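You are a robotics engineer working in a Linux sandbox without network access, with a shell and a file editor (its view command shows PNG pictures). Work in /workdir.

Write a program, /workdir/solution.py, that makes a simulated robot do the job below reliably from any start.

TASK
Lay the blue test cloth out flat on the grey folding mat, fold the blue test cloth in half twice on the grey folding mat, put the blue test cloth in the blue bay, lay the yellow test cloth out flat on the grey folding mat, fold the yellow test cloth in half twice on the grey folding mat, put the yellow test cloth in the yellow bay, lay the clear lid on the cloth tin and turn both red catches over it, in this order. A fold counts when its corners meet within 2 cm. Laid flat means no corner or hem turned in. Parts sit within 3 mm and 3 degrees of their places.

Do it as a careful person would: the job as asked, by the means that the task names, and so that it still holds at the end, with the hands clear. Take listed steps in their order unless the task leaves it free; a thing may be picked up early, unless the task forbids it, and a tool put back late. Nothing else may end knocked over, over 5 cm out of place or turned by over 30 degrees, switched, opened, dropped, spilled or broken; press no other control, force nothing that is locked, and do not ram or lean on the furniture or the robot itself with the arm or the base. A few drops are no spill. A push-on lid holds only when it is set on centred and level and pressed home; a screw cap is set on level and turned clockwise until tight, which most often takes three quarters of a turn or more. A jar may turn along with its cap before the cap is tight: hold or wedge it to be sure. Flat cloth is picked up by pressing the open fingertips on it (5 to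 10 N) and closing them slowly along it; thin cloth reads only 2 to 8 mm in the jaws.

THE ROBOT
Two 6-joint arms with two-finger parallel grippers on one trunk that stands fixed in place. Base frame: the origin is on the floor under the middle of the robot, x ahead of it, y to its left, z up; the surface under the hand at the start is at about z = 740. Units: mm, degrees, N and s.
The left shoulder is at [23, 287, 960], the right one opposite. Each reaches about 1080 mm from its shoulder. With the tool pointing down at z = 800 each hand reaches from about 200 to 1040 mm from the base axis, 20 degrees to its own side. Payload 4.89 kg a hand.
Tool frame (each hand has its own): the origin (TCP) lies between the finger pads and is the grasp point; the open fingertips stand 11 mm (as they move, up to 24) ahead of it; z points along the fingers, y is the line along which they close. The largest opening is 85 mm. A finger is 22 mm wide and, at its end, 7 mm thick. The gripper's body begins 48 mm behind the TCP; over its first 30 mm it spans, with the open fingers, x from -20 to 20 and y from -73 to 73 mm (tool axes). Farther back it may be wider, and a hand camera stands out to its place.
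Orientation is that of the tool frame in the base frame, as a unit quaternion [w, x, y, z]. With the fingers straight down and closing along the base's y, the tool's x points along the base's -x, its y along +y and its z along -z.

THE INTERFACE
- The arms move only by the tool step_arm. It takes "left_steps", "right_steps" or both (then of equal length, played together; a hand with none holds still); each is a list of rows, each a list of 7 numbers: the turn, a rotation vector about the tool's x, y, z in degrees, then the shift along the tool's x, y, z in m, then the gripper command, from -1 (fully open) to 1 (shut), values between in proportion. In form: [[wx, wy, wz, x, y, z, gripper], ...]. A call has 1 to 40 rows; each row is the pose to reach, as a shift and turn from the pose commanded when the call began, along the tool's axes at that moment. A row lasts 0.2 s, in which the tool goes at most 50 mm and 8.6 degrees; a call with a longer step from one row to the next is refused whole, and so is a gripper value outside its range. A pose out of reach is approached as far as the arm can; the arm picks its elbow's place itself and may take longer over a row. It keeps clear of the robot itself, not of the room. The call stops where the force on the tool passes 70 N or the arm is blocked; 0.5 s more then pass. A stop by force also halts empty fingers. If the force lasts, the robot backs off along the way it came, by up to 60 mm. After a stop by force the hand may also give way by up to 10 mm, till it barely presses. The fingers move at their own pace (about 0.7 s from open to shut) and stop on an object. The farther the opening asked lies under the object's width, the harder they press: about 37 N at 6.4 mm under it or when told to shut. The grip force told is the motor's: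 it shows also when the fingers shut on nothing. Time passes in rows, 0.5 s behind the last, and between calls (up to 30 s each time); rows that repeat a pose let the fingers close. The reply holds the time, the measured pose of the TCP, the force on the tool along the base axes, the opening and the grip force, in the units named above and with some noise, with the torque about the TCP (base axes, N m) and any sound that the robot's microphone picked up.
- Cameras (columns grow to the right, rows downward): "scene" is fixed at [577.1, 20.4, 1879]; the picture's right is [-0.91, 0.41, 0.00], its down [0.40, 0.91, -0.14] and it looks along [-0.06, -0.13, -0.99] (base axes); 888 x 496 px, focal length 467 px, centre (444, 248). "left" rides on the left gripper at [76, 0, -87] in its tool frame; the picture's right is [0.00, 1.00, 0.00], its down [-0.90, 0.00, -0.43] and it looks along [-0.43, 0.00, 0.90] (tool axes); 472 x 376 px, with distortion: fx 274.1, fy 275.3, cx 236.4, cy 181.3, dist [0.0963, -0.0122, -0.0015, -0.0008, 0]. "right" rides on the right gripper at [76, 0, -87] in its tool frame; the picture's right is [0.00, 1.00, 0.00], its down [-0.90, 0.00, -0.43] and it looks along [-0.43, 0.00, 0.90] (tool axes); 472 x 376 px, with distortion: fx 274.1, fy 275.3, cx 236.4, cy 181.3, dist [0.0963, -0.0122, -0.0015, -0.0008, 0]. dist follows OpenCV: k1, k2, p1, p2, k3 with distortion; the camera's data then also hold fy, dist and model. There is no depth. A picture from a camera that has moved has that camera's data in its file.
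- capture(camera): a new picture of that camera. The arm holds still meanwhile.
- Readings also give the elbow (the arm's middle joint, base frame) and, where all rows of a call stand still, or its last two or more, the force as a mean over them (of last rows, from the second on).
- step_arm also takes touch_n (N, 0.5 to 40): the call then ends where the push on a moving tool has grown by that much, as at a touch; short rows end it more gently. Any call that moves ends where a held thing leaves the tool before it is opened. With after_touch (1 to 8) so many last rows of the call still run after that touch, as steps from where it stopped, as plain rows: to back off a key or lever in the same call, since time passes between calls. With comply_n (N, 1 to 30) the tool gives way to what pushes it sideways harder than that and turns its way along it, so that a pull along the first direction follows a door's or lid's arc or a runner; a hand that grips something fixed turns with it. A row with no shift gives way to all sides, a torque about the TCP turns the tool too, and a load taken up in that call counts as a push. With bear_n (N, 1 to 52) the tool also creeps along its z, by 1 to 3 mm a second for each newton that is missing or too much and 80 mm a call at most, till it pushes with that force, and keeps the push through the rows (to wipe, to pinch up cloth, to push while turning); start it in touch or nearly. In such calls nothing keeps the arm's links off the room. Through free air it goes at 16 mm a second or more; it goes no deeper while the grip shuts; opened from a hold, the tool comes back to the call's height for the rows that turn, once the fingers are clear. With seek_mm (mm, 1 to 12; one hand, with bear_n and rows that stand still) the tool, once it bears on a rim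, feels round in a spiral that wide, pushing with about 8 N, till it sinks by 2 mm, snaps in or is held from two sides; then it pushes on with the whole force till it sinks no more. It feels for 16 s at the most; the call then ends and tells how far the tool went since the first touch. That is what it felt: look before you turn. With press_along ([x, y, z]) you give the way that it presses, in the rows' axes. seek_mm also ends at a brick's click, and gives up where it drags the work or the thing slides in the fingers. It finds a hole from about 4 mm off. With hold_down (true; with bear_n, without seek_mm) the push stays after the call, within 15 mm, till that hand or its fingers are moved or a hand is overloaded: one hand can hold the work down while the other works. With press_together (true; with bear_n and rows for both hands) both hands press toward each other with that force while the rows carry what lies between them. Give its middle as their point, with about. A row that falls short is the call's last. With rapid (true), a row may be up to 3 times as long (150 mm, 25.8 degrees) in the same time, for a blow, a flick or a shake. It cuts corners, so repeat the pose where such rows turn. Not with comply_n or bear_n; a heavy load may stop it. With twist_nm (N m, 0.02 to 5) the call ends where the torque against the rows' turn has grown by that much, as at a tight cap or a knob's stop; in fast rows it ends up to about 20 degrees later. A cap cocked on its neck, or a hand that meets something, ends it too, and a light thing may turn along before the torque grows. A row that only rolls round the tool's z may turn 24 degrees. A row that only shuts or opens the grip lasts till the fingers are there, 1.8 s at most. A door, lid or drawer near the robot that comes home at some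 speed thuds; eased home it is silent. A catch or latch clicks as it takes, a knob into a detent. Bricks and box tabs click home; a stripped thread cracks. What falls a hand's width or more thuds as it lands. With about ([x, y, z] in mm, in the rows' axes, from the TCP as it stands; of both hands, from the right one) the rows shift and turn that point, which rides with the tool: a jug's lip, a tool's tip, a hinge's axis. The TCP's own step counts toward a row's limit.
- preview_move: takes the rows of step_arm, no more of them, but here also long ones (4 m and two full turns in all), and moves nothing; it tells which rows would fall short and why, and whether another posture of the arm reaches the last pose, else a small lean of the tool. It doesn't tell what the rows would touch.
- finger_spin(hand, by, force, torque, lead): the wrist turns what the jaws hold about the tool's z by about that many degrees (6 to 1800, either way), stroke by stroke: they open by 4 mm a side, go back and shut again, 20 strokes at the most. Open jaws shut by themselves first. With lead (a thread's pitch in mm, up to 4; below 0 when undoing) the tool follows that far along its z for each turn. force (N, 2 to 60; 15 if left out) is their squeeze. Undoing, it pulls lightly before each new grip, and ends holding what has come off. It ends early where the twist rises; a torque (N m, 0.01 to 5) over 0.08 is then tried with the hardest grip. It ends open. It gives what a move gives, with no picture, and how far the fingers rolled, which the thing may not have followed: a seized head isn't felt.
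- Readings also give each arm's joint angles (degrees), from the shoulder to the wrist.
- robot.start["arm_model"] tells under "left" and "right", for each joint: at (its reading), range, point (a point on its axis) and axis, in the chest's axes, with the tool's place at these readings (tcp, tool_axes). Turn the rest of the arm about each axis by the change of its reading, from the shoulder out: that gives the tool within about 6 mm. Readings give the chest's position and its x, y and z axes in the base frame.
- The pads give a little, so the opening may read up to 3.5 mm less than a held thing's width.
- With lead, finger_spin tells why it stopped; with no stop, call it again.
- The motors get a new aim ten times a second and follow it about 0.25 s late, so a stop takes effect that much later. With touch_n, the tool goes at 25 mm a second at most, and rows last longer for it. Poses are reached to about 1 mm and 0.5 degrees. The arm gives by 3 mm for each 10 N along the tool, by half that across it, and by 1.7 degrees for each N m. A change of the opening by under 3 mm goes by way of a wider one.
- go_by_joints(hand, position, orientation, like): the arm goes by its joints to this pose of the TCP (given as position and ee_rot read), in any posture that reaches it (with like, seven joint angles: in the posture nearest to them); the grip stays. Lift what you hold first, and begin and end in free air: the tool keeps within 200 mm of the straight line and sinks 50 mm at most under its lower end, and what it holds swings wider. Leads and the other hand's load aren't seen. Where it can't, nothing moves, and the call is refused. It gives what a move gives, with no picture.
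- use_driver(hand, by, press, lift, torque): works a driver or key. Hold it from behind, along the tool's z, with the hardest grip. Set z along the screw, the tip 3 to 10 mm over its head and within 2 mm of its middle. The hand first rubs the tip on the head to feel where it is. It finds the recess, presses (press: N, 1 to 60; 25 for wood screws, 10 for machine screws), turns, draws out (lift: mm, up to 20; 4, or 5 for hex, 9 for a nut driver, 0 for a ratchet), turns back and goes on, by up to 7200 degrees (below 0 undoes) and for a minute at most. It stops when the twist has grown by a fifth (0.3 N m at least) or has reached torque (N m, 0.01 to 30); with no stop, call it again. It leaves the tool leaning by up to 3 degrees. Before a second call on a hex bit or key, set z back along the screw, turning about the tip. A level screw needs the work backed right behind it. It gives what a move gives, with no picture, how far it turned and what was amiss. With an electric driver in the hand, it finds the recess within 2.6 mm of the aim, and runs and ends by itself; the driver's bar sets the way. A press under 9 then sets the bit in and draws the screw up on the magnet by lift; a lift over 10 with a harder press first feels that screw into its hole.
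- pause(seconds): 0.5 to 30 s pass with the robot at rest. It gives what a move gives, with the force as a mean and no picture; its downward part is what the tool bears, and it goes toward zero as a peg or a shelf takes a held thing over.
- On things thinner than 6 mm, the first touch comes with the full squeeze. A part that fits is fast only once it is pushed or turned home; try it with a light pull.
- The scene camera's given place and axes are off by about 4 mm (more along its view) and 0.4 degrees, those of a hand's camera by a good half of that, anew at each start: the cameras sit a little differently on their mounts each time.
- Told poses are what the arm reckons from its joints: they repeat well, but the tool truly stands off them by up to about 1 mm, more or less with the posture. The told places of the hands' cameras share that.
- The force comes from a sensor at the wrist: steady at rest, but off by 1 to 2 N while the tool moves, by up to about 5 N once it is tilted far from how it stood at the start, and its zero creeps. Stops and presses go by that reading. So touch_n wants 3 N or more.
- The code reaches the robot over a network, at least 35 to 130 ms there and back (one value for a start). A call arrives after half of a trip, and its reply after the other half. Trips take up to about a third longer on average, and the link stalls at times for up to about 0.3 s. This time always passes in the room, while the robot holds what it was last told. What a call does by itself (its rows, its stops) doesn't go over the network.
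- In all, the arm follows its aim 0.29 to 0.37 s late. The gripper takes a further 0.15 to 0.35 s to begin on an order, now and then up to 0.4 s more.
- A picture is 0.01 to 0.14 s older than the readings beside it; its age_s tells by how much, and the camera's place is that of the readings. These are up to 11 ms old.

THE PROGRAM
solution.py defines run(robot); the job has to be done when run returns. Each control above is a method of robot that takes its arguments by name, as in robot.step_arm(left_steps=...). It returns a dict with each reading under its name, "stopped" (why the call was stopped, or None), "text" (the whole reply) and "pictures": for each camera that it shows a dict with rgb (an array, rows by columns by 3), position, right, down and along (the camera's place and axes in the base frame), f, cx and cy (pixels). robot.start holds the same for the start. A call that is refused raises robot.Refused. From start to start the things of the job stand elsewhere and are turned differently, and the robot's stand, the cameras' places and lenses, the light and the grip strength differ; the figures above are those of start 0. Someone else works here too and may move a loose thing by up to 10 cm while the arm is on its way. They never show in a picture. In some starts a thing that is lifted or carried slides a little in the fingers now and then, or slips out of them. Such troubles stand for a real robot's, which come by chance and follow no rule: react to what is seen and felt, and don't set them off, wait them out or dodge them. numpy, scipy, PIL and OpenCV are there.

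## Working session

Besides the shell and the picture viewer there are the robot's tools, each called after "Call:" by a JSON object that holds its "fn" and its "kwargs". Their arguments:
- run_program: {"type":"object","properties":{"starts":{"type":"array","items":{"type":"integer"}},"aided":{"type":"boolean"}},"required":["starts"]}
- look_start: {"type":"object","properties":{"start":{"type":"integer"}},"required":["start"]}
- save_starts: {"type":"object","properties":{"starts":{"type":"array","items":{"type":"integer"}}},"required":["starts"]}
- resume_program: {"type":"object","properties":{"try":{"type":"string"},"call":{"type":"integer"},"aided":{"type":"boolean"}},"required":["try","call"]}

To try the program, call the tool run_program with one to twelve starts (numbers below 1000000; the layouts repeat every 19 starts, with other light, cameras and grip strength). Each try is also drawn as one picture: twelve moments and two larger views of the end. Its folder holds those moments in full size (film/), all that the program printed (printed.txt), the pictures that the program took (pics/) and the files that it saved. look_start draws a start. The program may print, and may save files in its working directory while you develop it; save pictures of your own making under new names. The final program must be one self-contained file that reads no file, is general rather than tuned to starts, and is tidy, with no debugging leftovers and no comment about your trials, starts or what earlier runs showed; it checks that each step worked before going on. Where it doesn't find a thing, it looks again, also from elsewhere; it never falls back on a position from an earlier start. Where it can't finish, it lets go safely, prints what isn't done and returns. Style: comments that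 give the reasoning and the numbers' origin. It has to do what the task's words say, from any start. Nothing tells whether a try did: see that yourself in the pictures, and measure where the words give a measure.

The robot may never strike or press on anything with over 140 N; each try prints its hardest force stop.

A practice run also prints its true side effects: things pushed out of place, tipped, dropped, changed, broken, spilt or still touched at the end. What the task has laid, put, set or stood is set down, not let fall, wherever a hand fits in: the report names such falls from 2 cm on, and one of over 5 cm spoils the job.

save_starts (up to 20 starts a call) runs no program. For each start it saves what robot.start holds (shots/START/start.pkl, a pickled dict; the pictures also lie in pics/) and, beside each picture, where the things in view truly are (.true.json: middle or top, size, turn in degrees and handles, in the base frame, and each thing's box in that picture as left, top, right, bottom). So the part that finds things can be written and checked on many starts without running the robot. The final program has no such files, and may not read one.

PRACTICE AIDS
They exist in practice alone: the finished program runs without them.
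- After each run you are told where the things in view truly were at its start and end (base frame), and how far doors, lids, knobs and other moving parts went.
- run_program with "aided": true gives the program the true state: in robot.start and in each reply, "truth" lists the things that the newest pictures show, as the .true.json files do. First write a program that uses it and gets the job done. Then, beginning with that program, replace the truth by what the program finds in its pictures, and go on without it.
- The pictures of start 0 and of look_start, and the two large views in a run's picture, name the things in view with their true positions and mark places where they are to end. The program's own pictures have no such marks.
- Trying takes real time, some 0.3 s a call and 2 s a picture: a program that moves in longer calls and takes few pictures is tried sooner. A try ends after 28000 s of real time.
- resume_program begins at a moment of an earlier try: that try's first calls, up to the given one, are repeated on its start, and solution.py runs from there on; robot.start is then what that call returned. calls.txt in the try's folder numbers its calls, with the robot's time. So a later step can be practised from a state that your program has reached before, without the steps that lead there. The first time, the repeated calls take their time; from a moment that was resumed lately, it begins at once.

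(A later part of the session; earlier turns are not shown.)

View /workdir/dev/v/s.jpg

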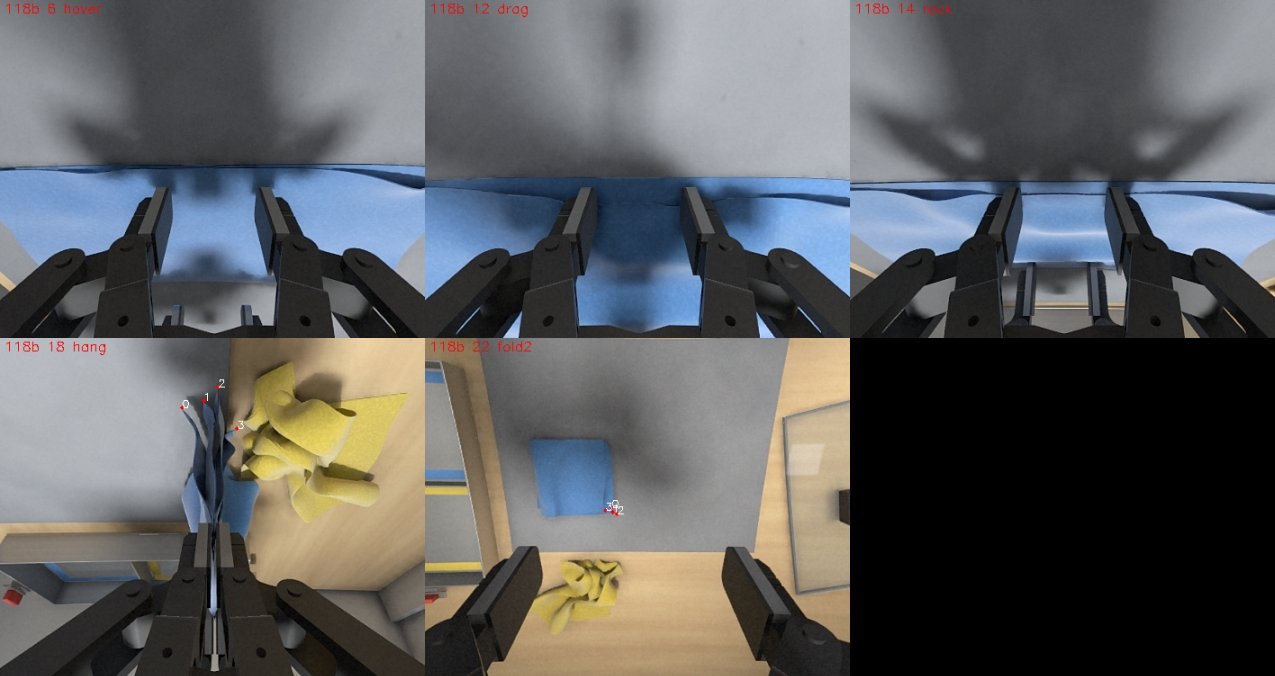

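```bash
cd /workdir/dev; wc -l *.py | tail -80; cat mk.sh; cat d0.py; cat f2.py; cat z_log.py
```

```text
    22 e7.py
    52 e8.py
    27 e9.py
     7 ed.py
   189 ed1.py
    41 f1.py
    16 f2.py
    15 g.py
    36 g1.py
    15 g2.py
    26 g3.py
    18 g4.py
    19 h1.py
    29 h2.py
     9 h3.py
     9 heaps.py
    23 look.py
   232 p1_base.py
   291 p2_see.py
   233 p3_050.py
   240 p3_bench.py
   381 p4_050.py
   447 p4_053.py
   541 p4_054.py
   547 p4_055.py
   580 p4_cloth.py
   374 p4_old.py
    23 peek.py
    11 raw.py
    26 seq.py
    24 seq2.py
    12 show.py
    10 t1.py
    16 t10.py
    14 t11.py
    13 t12.py
    12 t13.py
    17 t14.py
    25 t15.py
    20 t16.py
    23 t17.py
    18 t18.py
    10 t19.py
     5 t2.py
    11 t20.py
     8 t21.py
    33 t22.py
    35 t23.py
    27 t24.py
    13 t25.py
    16 t26.py
    19 t27.py
    27 t28.py
    19 t29.py
     8 t3.py
     7 t30.py
    18 t31.py
    24 t32.py
    34 t33.py
    20 t34.py
    18 t35.py
    15 t36.py
    16 t4.py
    16 t5.py
    16 t6.py
     5 t7.py
    15 t8.py
    17 t9.py
    15 two.py
    49 u.py
   211 x10.py
    36 x13.py
   121 x6.py
   160 x8.py
    90 x9.py
    23 x_common.py
    42 y1.py
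    11 y2.py
    46 z_log.py
  6365 total
#!/bin/bash
cd /workdir/dev; cat "$@" z_log.py > ../solution.py; python3 -c "import ast;ast.parse(open('../solution.py').read())"; date
OPT = {}
def tell(name, tag=''):
    t = TRUTH.get(name + ' test cloth')
    if t: dbg('TRUE', tag, name, np.array(t['own_corners']), str(t['lies_open']), t['top_z'])
def enough(arms):
    if arms.state['time_s'] > LIMIT: raise Trouble('time')
LIMIT = 560
RNG = []
def vary(f):
    pick = lambda *v: v[RNG[0].integers(len(v))]
    f.random = RNG[0]
    OPT.update(margin=pick(8, 10), land=4, back=pick(0, 1), high=pick(75, 120), flip=pick(0, 1, 1))
    dbg('KW', *[f'{k}={v}' for k, v in OPT.items()])
def run(robot):
    a = Arms(robot); b = Bench(a)
    RNG.append(np.random.default_rng(int(abs(a.pos('right').sum() * 100) + 1000 * robot.start['pictures']['scene']['f'])))
    b.survey(); b.see_tin(); b.clear_mat()
    for colour, off in (('blue', (315, 140)), ('yellow', (340, -130))):
        enough(a)
        Folder(a, b, colour).deal_with(b.mat + off)
    if a.state['time_s'] < LIMIT:
        b.lay_lid(); b.turn_catches(); dbg('DONE')


# ---- development wrapper ----
import json as _json, time as _time, sys as _sys, traceback as _tb
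TRUTH = {}
_LOG = None
def dbg(*a):
    _LOG.write(' '.join(str(np.round(x, 1).tolist()) if isinstance(x, (np.ndarray, float, np.floating)) else str(x) for x in a) + '\n'); _LOG.flush()
class _Spy:
    def __init__(s, robot):
        s._r = robot; s.start = robot.start; s.Refused = robot.Refused; s.n = 0; s.t0 = _time.time(); s.pics = []
        s._truth(robot.start)
    def _truth(s, rep):
        t = rep.get('truth') or []
        t = t['things'] if isinstance(t, dict) else t
        for o in t: TRUTH[o['name']] = o
        return t
    def __getattr__(s, name):
        f = getattr(s._r, name)
        def call(**kw):
            rep = f(**kw); s.n += 1
            t = s._truth(rep)
            opt = {k: v for k, v in kw.items() if not k.endswith('_steps')}
            hs = [h for h in ('left', 'right') if h + '_steps' in kw]
            n = len(kw[hs[0] + '_steps']) if hs else ''
            line = f"[{s.n} {_time.time()-s.t0:.0f}s t={rep.get('time_s')}] {name} {n} {opt or ''}"
            for h in hs: line += f" {h[0]}:{rep[h+'_position']} F{rep[h+'_ft_force']} T{rep[h+'_ft_torque'][:2]} g{rep[h+'_finger_gap']}/{rep[h+'_gripper_force']}"
            if rep.get('stopped'): line += ' STOP ' + rep['stopped'][:70]
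            for l in rep.get('text', '').split('\n'):
                if l and not l.startswith(('left_', 'right_', 'time_s', 'chest', 'stops so', 'stopped in', 'left joints', 'right joints', 'truth')) and name != 'capture': line += ' | ' + l[:200]
            dbg(line)
            if name == 'capture':
                import pickle
                p = dict(rep['pictures'][kw['camera']]); p['png'] = cv2.imencode('.png', p.pop('rgb'))[1]
                with open('caps.pkl', 'ab') as fh:
                    pickle.dump(dict(n=s.n, camera=kw['camera'], pic=p, truth={o['name']: o for o in t}, state={k: v for k, v in rep.items() if k not in ('pictures', 'truth', 'text')}), fh)
            return rep
        return call
_run = run
def run(robot):
    global _LOG
    _LOG = open('log.txt', 'w')
    try:
        _run(_Spy(robot))
    except Exception:
        dbg(_tb.format_exc()); print('EXC', _tb.format_exc()[-200:])
```

```bash
cd /workdir/dev; cat p1_base.py
```

```text
import cv2
import numpy as np
from scipy import ndimage, optimize
from scipy.spatial.transform import Rotation

HANDS = ("left", "right")
SIDE = {"left": 1.0, "right": -1.0}          # sign of y on the hand's own side
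OTHER = {"left": "right", "right": "left"}
TABLE_Z = 740.0
MAT_Z = 742.0
UP = np.array([0.0, 0.0, 1.0])


class Trouble(Exception):
    """A step did not work."""


def vec(*values):
    return np.array(values, float)


def at(xy, z):
    return vec(xy[0], xy[1], z)


def norm(v):
    return float(np.linalg.norm(v))


def unit(v):
    return np.asarray(v, float) / max(norm(v), 1e-9)


def heading(v):
    return float(np.degrees(np.arctan2(v[1], v[0])))


def way(degrees):
    return vec(np.cos(np.radians(degrees)), np.sin(np.radians(degrees)))


def left_of(v):
    return vec(-v[1], v[0])


def wrap(degrees, period=360.0):
    return (degrees + period / 2) % period - period / 2


def turn(axis, degrees):
    return Rotation.from_rotvec(unit(axis) * degrees, degrees=True).as_matrix()


def down(yaw=0.0, lean=None):
    """Tool axes with the fingers down, closing across the heading `yaw`.

    `lean` is a level vector: the fingertips swing that way by its length in degrees.
    """
    axes = turn(UP, yaw) @ np.diag([-1.0, 1.0, -1.0])
    if lean is not None and norm(lean) > 0:
        axes = turn(vec(lean[1], -lean[0], 0), norm(lean)) @ axes
    return axes


def attitude(hand, place, axes):
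    """The yaw and lean that give these axes. The yaw is taken on the turn that the wrist can make there.

    The last joint swings 175 degrees either way from the arm's own heading; the arm's plane passes
    through its base axis at (60, 420) and 133 mm beside the tool (arm_model).
    """
    lean = unit(axes[:2, 2]) * np.degrees(np.arccos(np.clip(-axes[2, 2], -1, 1)))
    x = down(0, lean).T @ axes[:, 0]
    reach = place[:2] - vec(60, 420 * SIDE[hand])
    middle = heading(reach) + SIDE[hand] * np.degrees(np.arcsin(133 / max(norm(reach), 200)))
    return middle + wrap(heading((x[0], -x[1])) - middle), lean


def tip_length(gap):
    """How far the fingertips stand ahead of the TCP: 24 mm shut and 11 mm open, on a 57 mm link."""
    return 24.8 - 57.15 * (1 - np.sqrt(1 - (gap / 114.3 - 0.1) ** 2))


def tips(place, axes, gap, step=None):
    """The way point that puts the fingertips, not the TCP, at this place."""
    return place - axes[:, 2] * tip_length(gap), axes, gap, step


def eye(place, height, yaw=0.0, lean=-10.0):
    """The way point from which a hand's camera, `height` above a place, has it in the part that no finger hides.

    The camera rides at (76, 0, -87) on the tool, and that part's middle lies 16 degrees off the tool's axis.
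    """
    axes = down(yaw, way(yaw) * lean)
    ray = down(yaw, way(yaw) * (lean + 16))[:, 2]
    return place + ray * height / ray[2] - axes @ vec(76, 0, -87), axes, 85


class Picture:
    """A camera's picture with its geometry."""

    def __init__(self, data, mount=np.zeros(6)):
        """`mount` corrects the told place (mm) and axes (degrees), both along the camera's own axes."""
        self.data = data
        self.rgb = np.ascontiguousarray(data["rgb"])
        told = np.array([data["right"], data["down"], data["along"]], float)
        self.position = np.array(data["position"], float) + mount[:3] @ told
        self.axes = Rotation.from_rotvec(mount[3:], degrees=True).as_matrix() @ told
        self.matrix = np.array([[data["f"], 0, data["cx"]], [0, data.get("fy", data["f"]), data["cy"]], [0, 0, 1]])
        self.dist = np.array(data.get("dist", [0] * 5), float)

    def project(self, points):
        local = (np.asarray(points, float) - self.position) @ self.axes.T
        depth = np.maximum(local[..., 2], 1e-3)
        x, y = np.clip(local[..., 0] / depth, -2, 2), np.clip(local[..., 1] / depth, -2, 2)
        k1, k2, p1, p2, k3 = self.dist
        r2 = x * x + y * y
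        gain = 1 + r2 * (k1 + r2 * (k2 + r2 * k3))
        u = x * gain + 2 * p1 * x * y + p2 * (r2 + 2 * x * x)
        v = y * gain + 2 * p2 * x * y + p1 * (r2 + 2 * y * y)
        return np.stack([u, v], -1) * np.diag(self.matrix)[:2] + self.matrix[:2, 2]

    def on_plane(self, pixels, z):
        """The level places of the points at height z that these pixels show."""
        pixels = np.asarray(pixels, float)
        flat = cv2.undistortPoints(pixels.reshape(-1, 1, 2), self.matrix, self.dist).reshape(-1, 2)
        rays = np.c_[flat, np.ones(len(flat))] @ self.axes
        places = self.position[:2] + rays[:, :2] * ((z - self.position[2]) / rays[:, 2:])
        return places.reshape(pixels.shape)


class Arms:
    """Absolute moves of one or both hands, on top of step_arm's relative rows."""

    def __init__(self, robot):
        self.robot = robot
        self.state = dict(robot.start)
        self.order = {h: 0.0 if self.gap(h) < 10 else min(85.0, round(self.gap(h))) for h in HANDS}
        self.aim = {h: None for h in HANDS}
        self.mount = {camera: np.zeros(6) for camera in (*HANDS, "scene")}

    def note(self, reply):
        self.state.update(reply)
        return reply

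    def pos(self, hand):
        return np.array(self.state[hand + "_position"], float)

    def rot(self, hand):
        w, x, y, z = self.state[hand + "_ee_rot"]
        return Rotation.from_quat([x, y, z, w]).as_matrix()

    def gap(self, hand):
        return self.state[hand + "_finger_gap"]

    def force(self, hand):
        return np.array(self.state[hand + "_ft_force"], float)

    def look(self, camera):
        return Picture(self.note(self.robot.capture(camera=camera))["pictures"][camera], self.mount[camera])

    def origin(self, hand, pressed):
        """The pose that rows count from. A hand that presses stands off its aim, so the aim is used then."""
        return self.aim[hand] if pressed and self.aim[hand] else (self.pos(hand), self.rot(hand))

    def play(self, poses, pressed=False, **options):
        """Run absolute poses (place, axes, gap), one a row; False if the call ended early."""
        for first in range(0, len(next(iter(poses.values()))), 40):
            rows = {}
            for hand, chunk in poses.items():
                place, axes = self.origin(hand, pressed)
                rows[hand + "_steps"] = [
                    [*Rotation.from_matrix(axes.T @ r).as_rotvec(degrees=True), *(axes.T @ (p - place) / 1000), 1 - g / 42.5]
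                    for p, r, g in chunk[first:first + 40]]
            reply = self.note(self.robot.step_arm(**rows, **options))
            ends = {hand: chunk[first:first + 40][-1] for hand, chunk in poses.items()}
            done = not reply["stopped"] and all(norm(self.pos(h) - end[0]) < 10 for h, end in ends.items())
            for hand, end in ends.items():
                self.order[hand], self.aim[hand] = end[2], end[:2] if done else None
            if not done:
                return False
        return True

    def move(self, paths, step=45.0, pressed=False, **options):
        """Take the hands together through way points (place, axes, gap, mm a row); None keeps a value."""
        now = {h: (*self.origin(h, pressed), self.order[h]) for h in paths}
        poses = {h: [] for h in paths}
        for index in range(max(len(path) for path in paths.values())):
            legs, count = {}, 1
            for hand, path in paths.items():
                point = (tuple(path[index]) if index < len(path) else ()) + (None,) * 4
                goal = tuple(old if new is None else new for old, new in zip(now[hand], point))
                ends = [np.r_[place, np.hstack(attitude(hand, place, axes))] for place, axes, _ in (now[hand], goal)]
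                leg = ends[1] - ends[0]
                # A row may hold 50 mm and 8.6 degrees.
                count = max(count, int(np.ceil(norm(leg[:3]) / (point[3] or step))), int(np.ceil((abs(leg[3]) + norm(leg[4:])) / 8.3)))
                legs[hand] = goal, ends
            for hand, (goal, ends) in legs.items():
                poses[hand] += [(row[:3], down(row[3], row[4:]), goal[2]) for row in np.linspace(*ends, count + 1)[1:]]
                now[hand] = goal
        return self.play(poses, pressed, **options)

    def go(self, hand, place=None, axes=None, gap=None, **options):
        return self.move({hand: [(place, axes, gap)]}, **options)

    def view(self, hand, pose, **others):
        """Go to a pose and look. A picture may be 0.14 s older than its pose, so the hand first comes to rest."""
        self.move({hand: [pose, (), ()], **{other: [point] for other, point in others.items()}})
        return self.look(hand)

    def strain(self, hand, path):
        """Degrees by which a path comes too near the stretched elbow or the wrist's end stop; 0 if it is easy."""
        model = self.robot.start["arm_model"][hand]
        points, axes, known = (np.array(model[key], float) for key in ("point", "axis", "at"))
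        joints = np.array(self.state[hand + "_joint angles"], float)
        worst = 0.0
        for place, goal, *_ in path:
            # Newton steps from the last posture follow the same branch as the moving arm.
            for _ in range(25):
                rot, shift, columns = np.eye(3), np.array(self.state["chest position"], float), []
                for point, axis, step in zip(points, axes, Rotation.from_rotvec(axes * (joints - known)[:, None], degrees=True).as_matrix()):
                    columns.append((rot @ point + shift, rot @ axis))
                    rot, shift = rot @ step, shift + rot @ (point - step @ point)
                tcp = rot @ model["tcp"] + shift
                error = np.r_[(place - tcp) / 300, Rotation.from_matrix(goal @ (rot @ np.transpose(model["tool_axes"])).T).as_rotvec()]
                if norm(error) < 0.005:
                    break
                through, about = np.array(columns).transpose(1, 0, 2)
                jacobian = np.c_[np.cross(about, tcp - through) / 300, about].T
                change = jacobian.T @ np.linalg.solve(jacobian @ jacobian.T + 0.002 * np.eye(6), error)
                joints += np.degrees(change) * min(1.0, 0.6 / norm(change))
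            worst = max(worst, 18 - joints[3], abs(joints[6]) - 167, 300 * norm(error) - 2)
        return worst
```

```bash
cd /workdir/dev; cat p2_see.py
```

```text
# Sizes and heights of the things, in mm, as measured in the hand cameras' pictures and by touch.
MAT_SIZE = (366, 476)
RIM_SIZE, RIM_Z = (350, 170), 744.0          # the grey rim under the lid's plate; it sinks into the tin
HANDLE = (60, 18)
SEATED_HANDLE_Z = 802.0                      # the handle's mid-height with the lid on the tin
KNOB_SPAN, KNOB_Z = 384.0, 804.0
KNOB_OFFSET = 3.0                            # a knob's middle lies off its pivot, toward its tongue


class Plan:
    """A picture redrawn as seen from above on the level plane z: columns run along x, rows along y."""

    def __init__(self, picture, centre, half, z=MAT_Z, mm=1.0, grey=(1.0, 1.0, 1.0)):
        self.origin, self.mm = np.asarray(centre[:2], float) - half, mm
        x, y = np.meshgrid(*[self.origin[i] + np.arange(0, 2 * half[i], mm) for i in (0, 1)])
        pixels = picture.project(np.stack([x, y, np.full_like(x, z)], -1)).astype(np.float32)
        height, width = picture.rgb.shape[:2]
        self.seen = np.all((pixels >= 1) & (pixels <= (width - 2, height - 2)), -1)
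        # A hand camera's open fingers fill the lower corners of its picture and its palm the lower rim.
        across, low = np.moveaxis((pixels - picture.matrix[:2, 2]) / picture.matrix[0, 0], -1, 0)
        self.seen &= (low < 0.62) & ((np.abs(across) < 0.32) | (low < 0.10 + 0.65 * np.maximum(0, np.abs(across) - 0.47)))
        rgb = cv2.GaussianBlur(picture.rgb.astype(np.float32), (0, 0), 0.6) * (np.mean(grey) / np.float32(grey))
        self.rgb = cv2.remap(rgb.astype(np.float32), pixels[..., 0], pixels[..., 1], cv2.INTER_LINEAR)
        self.xy = np.stack([x, y], -1)
        # Log ratios against green do not change with shade; the offset calms the noise in the dark.
        logs = np.log(self.rgb + 6)
        self.red, self.blue = logs[..., 0] - logs[..., 1], logs[..., 2] - logs[..., 1]
        self.light = logs.mean(-1)

    def places(self, pixels):
        return self.origin + np.asarray(pixels, float) * self.mm

    def sample(self, image, places):
        pixels = (np.asarray(places, float) - self.origin) / self.mm
        return ndimage.map_coordinates(image.astype(np.float32), [pixels[..., 1], pixels[..., 0]], order=1)

    def dark_lines(self, width):
        """How much darker each place is than what lies on both sides of it, within that many mm."""
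        light = np.where(self.seen, self.light, 0).astype(np.float32)
        return cv2.morphologyEx(light, cv2.MORPH_BLACKHAT, disc(width / self.mm)) * self.seen

    def cloth_colour(self, colour):
        """About 1 on that cloth and 0 or less on mat and wood.

        Against grey, (red, blue) is (-0.3, 0.35) on the blue cloth, (0.16, -0.75) on the yellow one
        and (0.2, -0.33) on wood.
        """
        if colour == "blue":
            return (self.blue - self.red) / 0.7
        return (-self.blue - 1.5 * self.red) / 0.5


def blobs(mask, least):
    """The connected parts of a mask with at least that many pixels, largest first."""
    count, labels, stats, _ = cv2.connectedComponentsWithStats(mask.astype(np.uint8))
    order = sorted(range(1, count), key=lambda i: -stats[i, cv2.CC_STAT_AREA])
    return [labels == i for i in order if stats[i, cv2.CC_STAT_AREA] >= least]


def disc(size):
    return cv2.getStructuringElement(cv2.MORPH_ELLIPSE, (int(size) | 1,) * 2)


def tidy(mask, close, open_):
    mask = cv2.morphologyEx(mask.astype(np.uint8), cv2.MORPH_OPEN, disc(open_))
    return ndimage.binary_fill_holes(cv2.morphologyEx(mask, cv2.MORPH_CLOSE, disc(close)))


def cross(a, b):
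    return a[..., 0] * b[..., 1] - a[..., 1] * b[..., 0]


class Box:
    """A level rectangle: its centre, the heading of its length, and its length and width."""

    def __init__(self, centre, yaw, size):
        self.centre, self.yaw, self.size = np.asarray(centre, float), float(yaw), np.asarray(size, float)

    def normals(self, sides):
        return way(self.yaw + 90 * sides).T

    def corners(self):
        return cv2.boxPoints((tuple(self.centre), tuple(self.size), self.yaw)).astype(float)

    def outside(self, places):
        """How far places lie beyond the sides; below 0 inside."""
        return (np.abs((places - self.centre) @ turn(UP, self.yaw)[:2, :2]) - self.size / 2).max(-1)

    def misfit(self, places, sides):
        return ((places - self.centre) * self.normals(sides)).sum(1) - self.size[sides % 2] / 2

    def trace(self, plan, image, reach, least, order):
        """Places within `reach` of the sides where the image (order 0) or its outward slope (order 1) peaks."""
        sides = np.repeat(np.arange(4), 30)
        normals = self.normals(sides)
        along = np.tile(np.linspace(-0.46, 0.46, 30), 4) * self.size[1 - sides % 2]
        feet = self.centre + normals * self.size[sides % 2, None] / 2 + self.normals(sides + 1) * along[:, None]
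        lines = feet[:, None] + normals[:, None] * np.arange(-reach, reach, 0.25)[:, None]
        profiles = ndimage.gaussian_filter1d(plan.sample(image, lines), 6, axis=1, order=order) * 4 ** order
        good = (profiles.max(1) > least) & (plan.sample(plan.seen, lines).min(1) > 0.9)
        return lines[np.arange(len(lines)), profiles.argmax(1)][good], sides[good]

    def fitted(self, places, sides):
        """The rectangle that fits the traced places best, and how many of each side's agree with it.

        A camera's scale may be off by a percent or two, so the size may give that much.
        """
        def box(values):
            return Box(values[:2], values[2], self.size * (1 + values[3] / 100))

        best = box(optimize.least_squares(lambda v: np.r_[box(v).misfit(places, sides), v[3]],
                                          [*self.centre, self.yaw, 0], loss="soft_l1").x)
        return best, np.bincount(sides[np.abs(best.misfit(places, sides)) < 3], minlength=4)


def best_box(plan, image, size, rings, yaws):
    """Where a pattern of nested rectangles (growth in mm, weight) matches a plan's image best."""
    half = int(np.hypot(*size) / 2 / plan.mm) + 6
    best = -np.inf, None
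    for yaw in yaws:
        pattern = np.zeros((2 * half + 1,) * 2, np.float32)
        for growth, weight in rings:
            ring = Box((half, half), yaw, (np.asarray(size) + growth) / plan.mm).corners()
            cv2.polylines(pattern, [np.int32(ring * 16)], True, weight, shift=4)
        score = cv2.filter2D(image.astype(np.float32), -1, pattern / np.abs(pattern).sum(), borderType=cv2.BORDER_CONSTANT)
        _, most, _, pixel = cv2.minMaxLoc(score)
        if most > best[0]:
            best = most, Box(plan.places(pixel), yaw, size)
    return best[1]


def mat_edges(picture, mat):
    """Places on the mat's edges near this guess: outward, grey gives way to wood there."""
    plan = Plan(picture, mat.centre, mat.size / 2 + 40)
    return mat.trace(plan, plan.red - plan.blue, 12, 0.02, 1)


def find_mat(picture):
    plan = Plan(picture, picture.position, vec(480, 480), mm=3)
    # Clipping keeps the strong colours of the cloths and the tin's frames from outweighing the wood.
    wood = plan.red - plan.blue
    wood = np.clip(wood - np.median(wood[plan.seen]), -0.5, 0.5) * plan.seen
    guess = best_box(plan, wood, MAT_SIZE, ((8, 1), (-8, -1)), np.arange(-6, 6.1, 1.5))
    mat, support = guess.fitted(*mat_edges(picture, guess))
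    return mat if np.sort(support)[1] >= 12 else None


def find_lid(picture, centre, half):
    """The lid on the table, by its rim: the clear plate hardly shows, and the handle may shine like the mat."""
    plan = Plan(picture, centre, half, z=RIM_Z, mm=2)
    lines = cv2.GaussianBlur(np.minimum(plan.dark_lines(14), 0.2), (0, 0), 1.2)
    guess = best_box(plan, lines, RIM_SIZE, ((0, 2), (-24, -1), (24, -1)), np.arange(-90, 90, 2.0))
    plan = Plan(picture, guess.centre, vec(220, 220), z=RIM_Z)
    lid, support = guess.fitted(*guess.trace(plan, plan.dark_lines(14), 8, 0.03, 0))
    return lid if np.sort(support)[1] >= 10 and support.sum() >= 60 else None


def block(plan, picture, mask, z, height):
    """Centre, heading, length and width of the upright block at mid-height z that has this silhouette."""
    places = plan.xy[mask]
    centre = places.mean(0)
    # Seen from the side, the block's height smears the silhouette along the line of sight.
    smear = (centre - picture.position[:2]) / (picture.position[2] - z) * height
    spreads, axes = np.linalg.eigh(np.cov(places.T) - np.outer(smear, smear) / 12)
    return Box(centre, wrap(heading(axes[:, 1]), 180), np.sqrt(12 * np.abs(spreads[::-1])))


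class Catch:
    """A catch as its knob shows it. Open, the tongue points to the mat; `sense` is the way that it turns to shut."""

    def __init__(self, knob, sense, tin_yaw):
        self.sense = sense
        self.angle = wrap(sense * (knob.yaw - tin_yaw - 90) - 45, 180) + 45
        self.pivot = knob.centre - KNOB_OFFSET * way(tin_yaw + 90 + sense * self.angle)


def find_catches(picture, grey):
    """The front and the back catch, or None."""
    plan = Plan(picture, picture.position, vec(420, 420), z=KNOB_Z, grey=grey)
    # Against grey the knobs have a red ratio near 1; wood and yellow stay under 0.3.
    knobs = [block(plan, picture, mask, KNOB_Z, 16) for mask in blobs((plan.red > 0.5) & plan.seen, 120)[:4]]
    for front in knobs:
        for back in knobs:
            span = back.centre - front.centre
            if span[0] > 0 and abs(norm(span) - KNOB_SPAN) < 15:
                return Catch(front, -1, heading(span)), Catch(back, 1, heading(span))
    return None


def find_handles(picture):
    """Black bars of the size of the lid's handle, placed as if the lid lay on the tin."""
    plan = Plan(picture, picture.position[:2] - vec(0, 160), vec(300, 230), z=SEATED_HANDLE_Z, mm=1.0)
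    bars = [block(plan, picture, mask, SEATED_HANDLE_Z, 26) for mask in blobs(tidy(plan.dark_lines(45) > 0.5, 9, 3), 500)]
    return [bar for bar in bars if 45 < bar.size[0] < 72 and bar.size[1] < 36]


def locate_handle(first, second):
    """The middle of the handle in space and its heading, from two pictures; None if they show none."""
    for one in find_handles(first):
        for two in find_handles(second):
            rays = [at(bar.centre, SEATED_HANDLE_Z) - seen.position for bar, seen in ((one, first), (two, second))]
            lengths = np.linalg.lstsq(np.c_[rays[0], -rays[1]], second.position - first.position, rcond=None)[0]
            ends = [seen.position + length * ray for seen, length, ray in zip((first, second), lengths, rays)]
            if norm(ends[0] - ends[1]) < 5 and 752 < ends[0][2] < 845:
                return (ends[0] + ends[1]) / 2, one.yaw + wrap(two.yaw - one.yaw, 180) / 2
    return None


class Corner:
    """A jutting point of an outline: its tip, the way into the cloth, its angle and its two straight edges."""

    def __init__(self, index, tip, inward, angle, edges):
        self.index, self.tip, self.inward, self.angle, self.edges = index, tip, inward, angle, edges


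class Outline:
    """The rim of a cloth as seen from above, counterclockwise, a point every 2 mm."""

    def __init__(self, plan, mask):
        pixels = max(cv2.findContours(mask.astype(np.uint8), cv2.RETR_EXTERNAL, cv2.CHAIN_APPROX_NONE)[0], key=len)[:, 0]
        points = ndimage.gaussian_filter1d(plan.places(pixels), 2.0, axis=0, mode="wrap")
        if cross(points, np.roll(points, -1, 0)).sum() < 0:
            points = points[::-1]
        ring = np.vstack([points, points[:1]])
        along = np.r_[0, np.cumsum(np.linalg.norm(np.diff(ring, axis=0), axis=1))]
        self.points = np.stack([np.interp(np.arange(0, along[-1], 2.0), along, ring[:, i]) for i in (0, 1)], -1)
        self.area = mask.sum() * plan.mm ** 2
        self.centre = plan.xy[mask].mean(0)
        self.whole = bool(plan.seen[ndimage.binary_dilation(mask, iterations=3)].all()
                          and not (mask[[0, -1]].any() or mask[:, [0, -1]].any()))
        self.corners = self.find_corners()

    def arc(self, first, last):
        return self.points[np.arange(first, last + np.sign(last - first), np.sign(last - first)) % len(self.points)]

    def depth(self, place):
        """How far a place lies inside the rim."""
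        return cv2.pointPolygonTest(self.points.astype(np.float32), tuple(map(float, place)), True)

    def nearest(self, place):
        return int(np.argmin(np.linalg.norm(self.points - place, axis=1)))

    def quad(self):
        """The corners of the four straight sides that fit the rim: near left, near right, far right, far left."""
        centre, _, yaw = cv2.minAreaRect(self.points.astype(np.float32))
        lines = []
        for side in range(4):
            outward = way(wrap(yaw, 90) + 90 + 90 * side)
            out, along = (self.points - centre) @ outward, (self.points - centre) @ left_of(outward)
            chosen = (out > 0.6 * out.max()) & (np.abs(along) < 0.8 * np.abs(along).max())
            slope, offset = np.polyfit(along[chosen], out[chosen], 1) if chosen.sum() > 5 else (0, out.max())
            lines.append((outward - np.clip(slope, -0.5, 0.5) * left_of(outward), offset))
        return np.array([centre + np.linalg.solve(*zip(lines[i], lines[(i + 1) % 4])) for i in range(4)])

    def flaws(self):
        """The quad's side lengths, how far the rim strays from each side, and how much of each corner is missing."""
        quad = self.quad()
        ahead = np.roll(quad, -1, 0)
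        strays = [max(abs(self.depth(start + share * (end - start))) for share in np.linspace(0.1, 0.9, 25)) for start, end in zip(quad, ahead)]
        return np.linalg.norm(ahead - quad, axis=1), np.array(strays), np.array([-self.depth(corner) for corner in quad])

    def angles(self, span):
        ahead, behind = (np.roll(self.points, -k, 0) - self.points for k in (span, -span))
        return np.degrees(np.arctan2(cross(ahead, behind), (ahead * behind).sum(1))) % 360

    def straight(self, index, sense):
        """How far the rim runs from a corner, one way, before it bends by more than 3 mm."""
        length = 0.0
        for count in range(8, len(self.points) // 2, 2):
            arc = self.arc(index + 3 * sense, index + count * sense)
            if np.abs(cross(arc - arc[0], unit(arc[-1] - arc[0]))).max() > 3 + 0.015 * count:
                break
            length = norm(arc[-1] - self.points[index])
        return length

    def find_corners(self):
        sharp = 0.6 * self.angles(8) + 0.4 * self.angles(16)
        corners = []
        for index in np.flatnonzero((sharp == ndimage.minimum_filter1d(sharp, 21, mode="wrap")) & (sharp < 150)):
            ways = [unit(np.diff(self.arc(index + 3 * s, index + 15 * s)[[0, -1]], axis=0)[0]) for s in (1, -1)]
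            angle = (heading(ways[1]) - heading(ways[0])) % 360
            corners.append(Corner(index, self.points[index], way(heading(ways[0]) + angle / 2), angle,
                                  [self.straight(index, s) for s in (1, -1)]))
        return corners


def find_cloth(plan, colour, allowed=True):
    """The outline of the largest patch of that colour, or None."""
    found = blobs(tidy((plan.cloth_colour(colour) > 0.45) & plan.seen & allowed, 9, 3), 5000 / plan.mm ** 2)
    return Outline(plan, found[0]) if found else None
```

```bash
cd /workdir/dev; cat p3_bench.py
```

```text
# The side wall stands 158 mm from the tin's middle and the right forearm's end 165 mm to that side of
# an upright tool, so over the tin the fingertips lean toward the wall, which swings the arm away from it.
TIN_LEAN = 9.0
LID_GRIP_Z = 774.0          # the TCP for a lid on the mat: the fingertips then stay 3 mm over its plate
WALL_Z = 787.0              # the top of the tin's walls
LID_HIGH_Z = LID_GRIP_Z + 80   # the rim then passes 10 mm over the knobs
SEAT_RISE = 39.5            # from the mat to the lid's seat; caught on a wall it stands 3 to 8 mm higher


def lid_axes(hand, yaw):
    """The tool's axes for holding a lid whose length has this heading."""
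    return down(yaw) if hand == "left" else down(yaw - 90, way(yaw - 90) * TIN_LEAN)


class Bench:
    """The mat, the tin, its lid and its catches."""

    def __init__(self, arms):
        self.arms = arms
        self.mat = None
        self.grey = None
        self.tin = None

    def parked(self, hand):
        """Beside the mat, where the hand casts no shadow on it and clears the cabinet and the wall."""
        return at(self.mat + (vec(-120, 340) if hand == "left" else vec(-60, -280)), 1020), down(), None

    def survey(self):
        """Find the mat, and on its edges the errors of the hand cameras' mounts (about 2 mm and 0.2 degrees)."""
        arms = self.arms
        for spot in ((500, -120), (620, -120), (400, -120), (500, 30), (500, -250)):
            mat = find_mat(arms.view("right", eye(at(spot, MAT_Z), 460), left=(vec(460, 330, 1080), down(), 85)))
            if mat:
                break
        else:
            raise Trouble("the mat is not in sight")
        self.mat = mat.centre
        # A mount's error turns with the hand and grows with its height, while the mat stays put.
        views = []
        for hand, offset, height, yaw, lean in (("right", (0, 0), 460, 0, -10), ("right", (0, -40), 460, -90, -5),
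                                                ("right", (0, -160), 300, -90, TIN_LEAN), ("left", (0, 120), 420, -90, -5),
                                                ("left", (-110, 238), 190, -90, 15)):
            picture = arms.view(hand, eye(at(mat.centre + offset, MAT_Z), height, yaw, lean), **{OTHER[hand]: self.parked(OTHER[hand])})
            places, sides = mat_edges(picture, mat)
            views.append((hand, picture, picture.project(np.c_[places, np.full(len(places), MAT_Z)]), sides))

        def misfits(values):
            box, mounts = Box(values[:2], values[2], np.add(MAT_SIZE, values[3])), dict(zip(HANDS, values[4:].reshape(2, 6)))
            edges = [box.misfit(Picture(seen.data, mounts[hand]).on_plane(pixels, MAT_Z), sides)
                     for hand, seen, pixels, sides in views if len(sides)]
            return np.r_[np.concatenate(edges), values[3] / 1.5, values[4:] / np.tile(np.repeat((1.5, 0.15), 3), 2)]

        values = optimize.least_squares(misfits, np.r_[mat.centre, mat.yaw, np.zeros(13)], loss="soft_l1").x
        self.mat = values[:2]
        arms.mount.update(zip(HANDS, values[4:].reshape(2, 6)))
        dbg('MOUNT', *[np.round(v, 2).tolist() for v in (values[4:10], values[10:])], [len(v[3]) for v in views])
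        plan = Plan(views[0][1], self.mat - vec(0, 80), vec(160, 140), mm=4)
        self.grey = np.median(plan.rgb[plan.seen], 0)
        arms.go("left", *self.parked("left"))

    def see_tin(self, gap=85):
        """The tin, its catches and the picture. The tin is loose, so it is looked at before each use."""
        for offset in ((45, -360), (130, -360), (-40, -360), (45, -260)):
            picture = self.arms.view("right", (*eye(at(self.mat + offset, 790), 300, -90, TIN_LEAN)[:2], gap))
            catches = find_catches(picture, self.grey)
            if catches:
                front, back = (catch.pivot for catch in catches)
                self.tin = Box((front + back) / 2, heading(back - front), (358, 184))
                return self.tin, catches, picture
        raise Trouble("the tin is not in sight")

    def see_lid(self, hand, first=None):
        """Look for the lid where it was, then beside the mat and on it."""
        spots = [self.mat + offset for offset in ((60, 320), (200, 330), (-40, 280), (0, 100), (0, -80))]
        for spot in ([] if first is None else [first]) + spots[0 if hand == "left" else 3:]:
            lid = find_lid(self.arms.view(hand, eye(at(spot, MAT_Z), 420)), spot, vec(330, 330))
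            if lid:
                return lid
        raise Trouble("the lid is not in sight")

    def grip_handle(self, hand, place, yaw):
        """Grip the handle that has this heading, with the TCP at this place.

        The left hand takes it across. The right hand takes it by its ends, since then it can lean while
        the lid stays level.
        """
        arms = self.arms
        width = HANDLE[1] if hand == "left" else HANDLE[0]
        arms.go(hand, place + 32 * UP, lid_axes(hand, yaw), min(85, width + 40))
        arms.go(hand, place, step=5, touch_n=5)
        if arms.pos(hand)[2] < place[2] + 4:
            arms.go(hand, gap=0)
            if abs(arms.gap(hand) - width) < 4:
                return True
        self.let_go(hand)
        return False

    def take_lid(self, hand, lid):
        """Pick the lid from the table, after a last look in case it was moved."""
        for _ in range(6):
            yaw = wrap(lid.yaw, 180)
            pose = eye(at(lid.centre, RIM_Z), 300, *((yaw, 0) if hand == "left" else (yaw - 90, TIN_LEAN)))
            seen = find_lid(self.arms.view(hand, pose), lid.centre, vec(280, 280)) or self.see_lid(hand, lid.centre)
            moved, lid = norm(seen.centre - lid.centre) > 15, seen
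            if not moved and self.grip_handle(hand, at(lid.centre, LID_GRIP_Z), yaw + wrap(lid.yaw - yaw, 180)):
                return
        raise Trouble("the lid's handle could not be gripped")

    def set_down(self, hand, place):
        """Lower the held lid until it is borne, which is expected with the TCP at this place."""
        if self.arms.go(hand, place + 12 * UP, step=20):
            self.arms.go(hand, place - 8 * UP, step=2.5, touch_n=5)

    def let_go(self, hand):
        self.arms.move({hand: [(None, None, 85), (self.arms.pos(hand) + 70 * UP, None, None, 25)]})

    def shift_lid(self, lid, goal):
        """The left hand lays the lid at the goal, lengthwise ahead. It carries it low, in case it slips."""
        arms = self.arms
        for _ in range(4):
            self.take_lid("left", lid)
            carry = LID_GRIP_Z + 18
            # It turns where its corners, 201 mm out, miss both the cabinet and the heaps.
            turning = at(self.mat + vec(-10, 220), carry)
            if arms.move({"left": [(at(arms.pos("left"), carry), None, None, 10), (turning, None, None, 30),
                                   (None, down()), (at(goal, carry), None, None, 30)]}):
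                self.set_down("left", at(goal, LID_GRIP_Z))
            self.let_go("left")
            lid = self.see_lid("left", goal)
            if norm(lid.centre - goal) < 20 and abs(wrap(lid.yaw, 180)) < 10:
                return lid
        raise Trouble("the lid could not be moved")

    def clear_mat(self):
        """Move the lid aside if it lies on the mat."""
        self.arms.go("right", *self.parked("right"))
        lid = self.see_lid("left")
        if lid.corners()[:, 1].min() < self.mat[1] + MAT_SIZE[1] / 2 - 3:
            self.shift_lid(lid, self.mat + vec(5, 365))
        self.arms.go("left", *self.parked("left"))

    def seat_lid(self, tin):
        """Put the lid in corner first, since its rim has only 1 mm of play.

        The tilted lid dips one corner well inside the walls and slides into the tin's corner. As it is
        levelled, the walls guide the rim like the blades of scissors, and the loose tin gives a little.
        """
        arms = self.arms
        seat = at(tin.centre, LID_GRIP_Z + SEAT_RISE)
        frame = turn(UP, tin.yaw)
        corner = frame @ vec(-178, 90, WALL_Z - seat[2])

        def pose(shift, pitch, roll, step=None):
            tilt = turn(frame[:, 1], -pitch) @ turn(frame[:, 0], -roll)
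            return seat + corner + frame @ shift - tilt @ corner, tilt @ lid_axes("right", tin.yaw), None, step

        # The far end must still miss its knob, 9 mm off. Sideways, a second try allows for a slide in the fingers.
        for spare in (5, 11):
            inside, home = vec(4.5, -spare, 1.5), vec(-2.5, spare - 2, 1.5)
            if arms.move({"right": [pose(inside + 12 * UP, 2, 3, 20), (), pose(inside, 2, 3, 4), (), pose(home, 2, 3, 3),
                                    pose(home, 2, 1.5), pose(home, 2, 0), pose(home, 1.3, 0), pose(home, 0.6, 0), pose(home, 0, 0)]}):
                arms.move({"right": [pose(home - vec(-1.5, 1, 9), 0, 0, 2)]}, touch_n=5)
            if abs(arms.gap("right") - HANDLE[0]) > 4:
                return False
            if arms.pos("right")[2] < seat[2] + 1.9:
                return True
            arms.go("right", arms.pos("right") + 14 * UP)
        self.set_down("right", seat)
        return False

    def retrieve_lid(self, goal):
        """Bring back to the mat a lid that slipped out or lies askew on the tin, at whatever height and tilt."""
        arms = self.arms
        for offset in ((45, -280), (45, -360), (20, -120), (45, -280), (45, -200)):
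            found = locate_handle(*(arms.view("right", eye(at(self.mat + offset + vec(x, 0), 790), 340, -90, TIN_LEAN)) for x in (-70, 70)))
            # On the mat the handle's middle is at z = 763; 3 mm more spare the fingertips a tilted plate.
            if found and self.grip_handle("right", found[0] + (LID_GRIP_Z - 760) * UP, found[1]):
                high = max(LID_HIGH_Z, arms.pos("right")[2] + 25)
                if arms.move({"right": [(at(arms.pos("right"), high), None, None, 15), (at(goal, high), lid_axes("right", 0), None, 35)]}):
                    self.set_down("right", at(goal, LID_GRIP_Z + 3))
                    self.let_go("right")
                    break
                self.let_go("right")
        return self.see_lid("right", goal)

    def lay_lid(self):
        """Only the left hand reaches the lid and only the right one the tin, so it changes hands on the mat."""
        arms = self.arms
        meeting = self.mat + vec(10, 0)
        arms.go("right", *self.parked("right"))
        lid = self.shift_lid(self.see_lid("left"), meeting)
        arms.go("left", *self.parked("left"))
        for _ in range(5):
            tin = self.see_tin()[0]
            self.take_lid("right", lid)
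            low, beside = LID_GRIP_Z + 18, tin.centre + vec(0, 215)
            seated = arms.move({"right": [(at(arms.pos("right"), low), None, None, 10), (at(beside, low), lid_axes("right", tin.yaw), None, 30),
                                          (at(beside, LID_HIGH_Z), None, None, 25), (at(tin.centre, LID_HIGH_Z), None, None, 35)]}) and self.seat_lid(tin)
            self.let_go("right")
            if seated:
                tin, _, picture = self.see_tin()
                if any(norm(bar.centre - tin.centre) < 4.5 for bar in find_handles(picture)):
                    return
            lid = self.retrieve_lid(meeting)
        raise Trouble("the lid does not seat")

    def turn_catch(self, catch, tin):
        """Turn a knob in a loose fork, which does not drag the tin, until it clicks at its stop."""
        arms = self.arms

        def fork(z, angle, gap, step=None):
            return tips(at(catch.pivot, z), down(tin.yaw - 90 + catch.sense * angle, vec(0, -TIN_LEAN)), gap, step)

        clicked = False
        arms.move({"right": [fork(870, catch.angle, 26), fork(822, catch.angle, 26, 25)]})
        if arms.move({"right": [fork(799, catch.angle, 26, 5)]}, touch_n=5):
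            arms.move({"right": [fork(799, catch.angle, 12), ()]})
            # The knob lags the 12 mm fork by about 8 degrees.
            for angle in (97, 102, 106):
                arms.move({"right": [fork(799, angle, 12), ()]})
                clicked = "click" in arms.state["text"]
                if clicked:
                    break
            arms.move({"right": [fork(799, 92, 26), ()]})
        arms.go("right", arms.pos("right") + 70 * UP, step=25)
        return clicked

    def turn_catches(self):
        """A catch is shut when its knob is seen along the tin and it has clicked or been driven home twice."""
        sure = [0, 0]
        for _ in range(4):
            tin, catches, _ = self.see_tin()
            todo = [index for index, catch in enumerate(catches) if catch.angle < 78 or sure[index] < 2]
            if not todo:
                return
            for index in todo:
                sure[index] += 2 if self.turn_catch(catches[index], tin) else 1
        raise Trouble("a catch does not turn")
```

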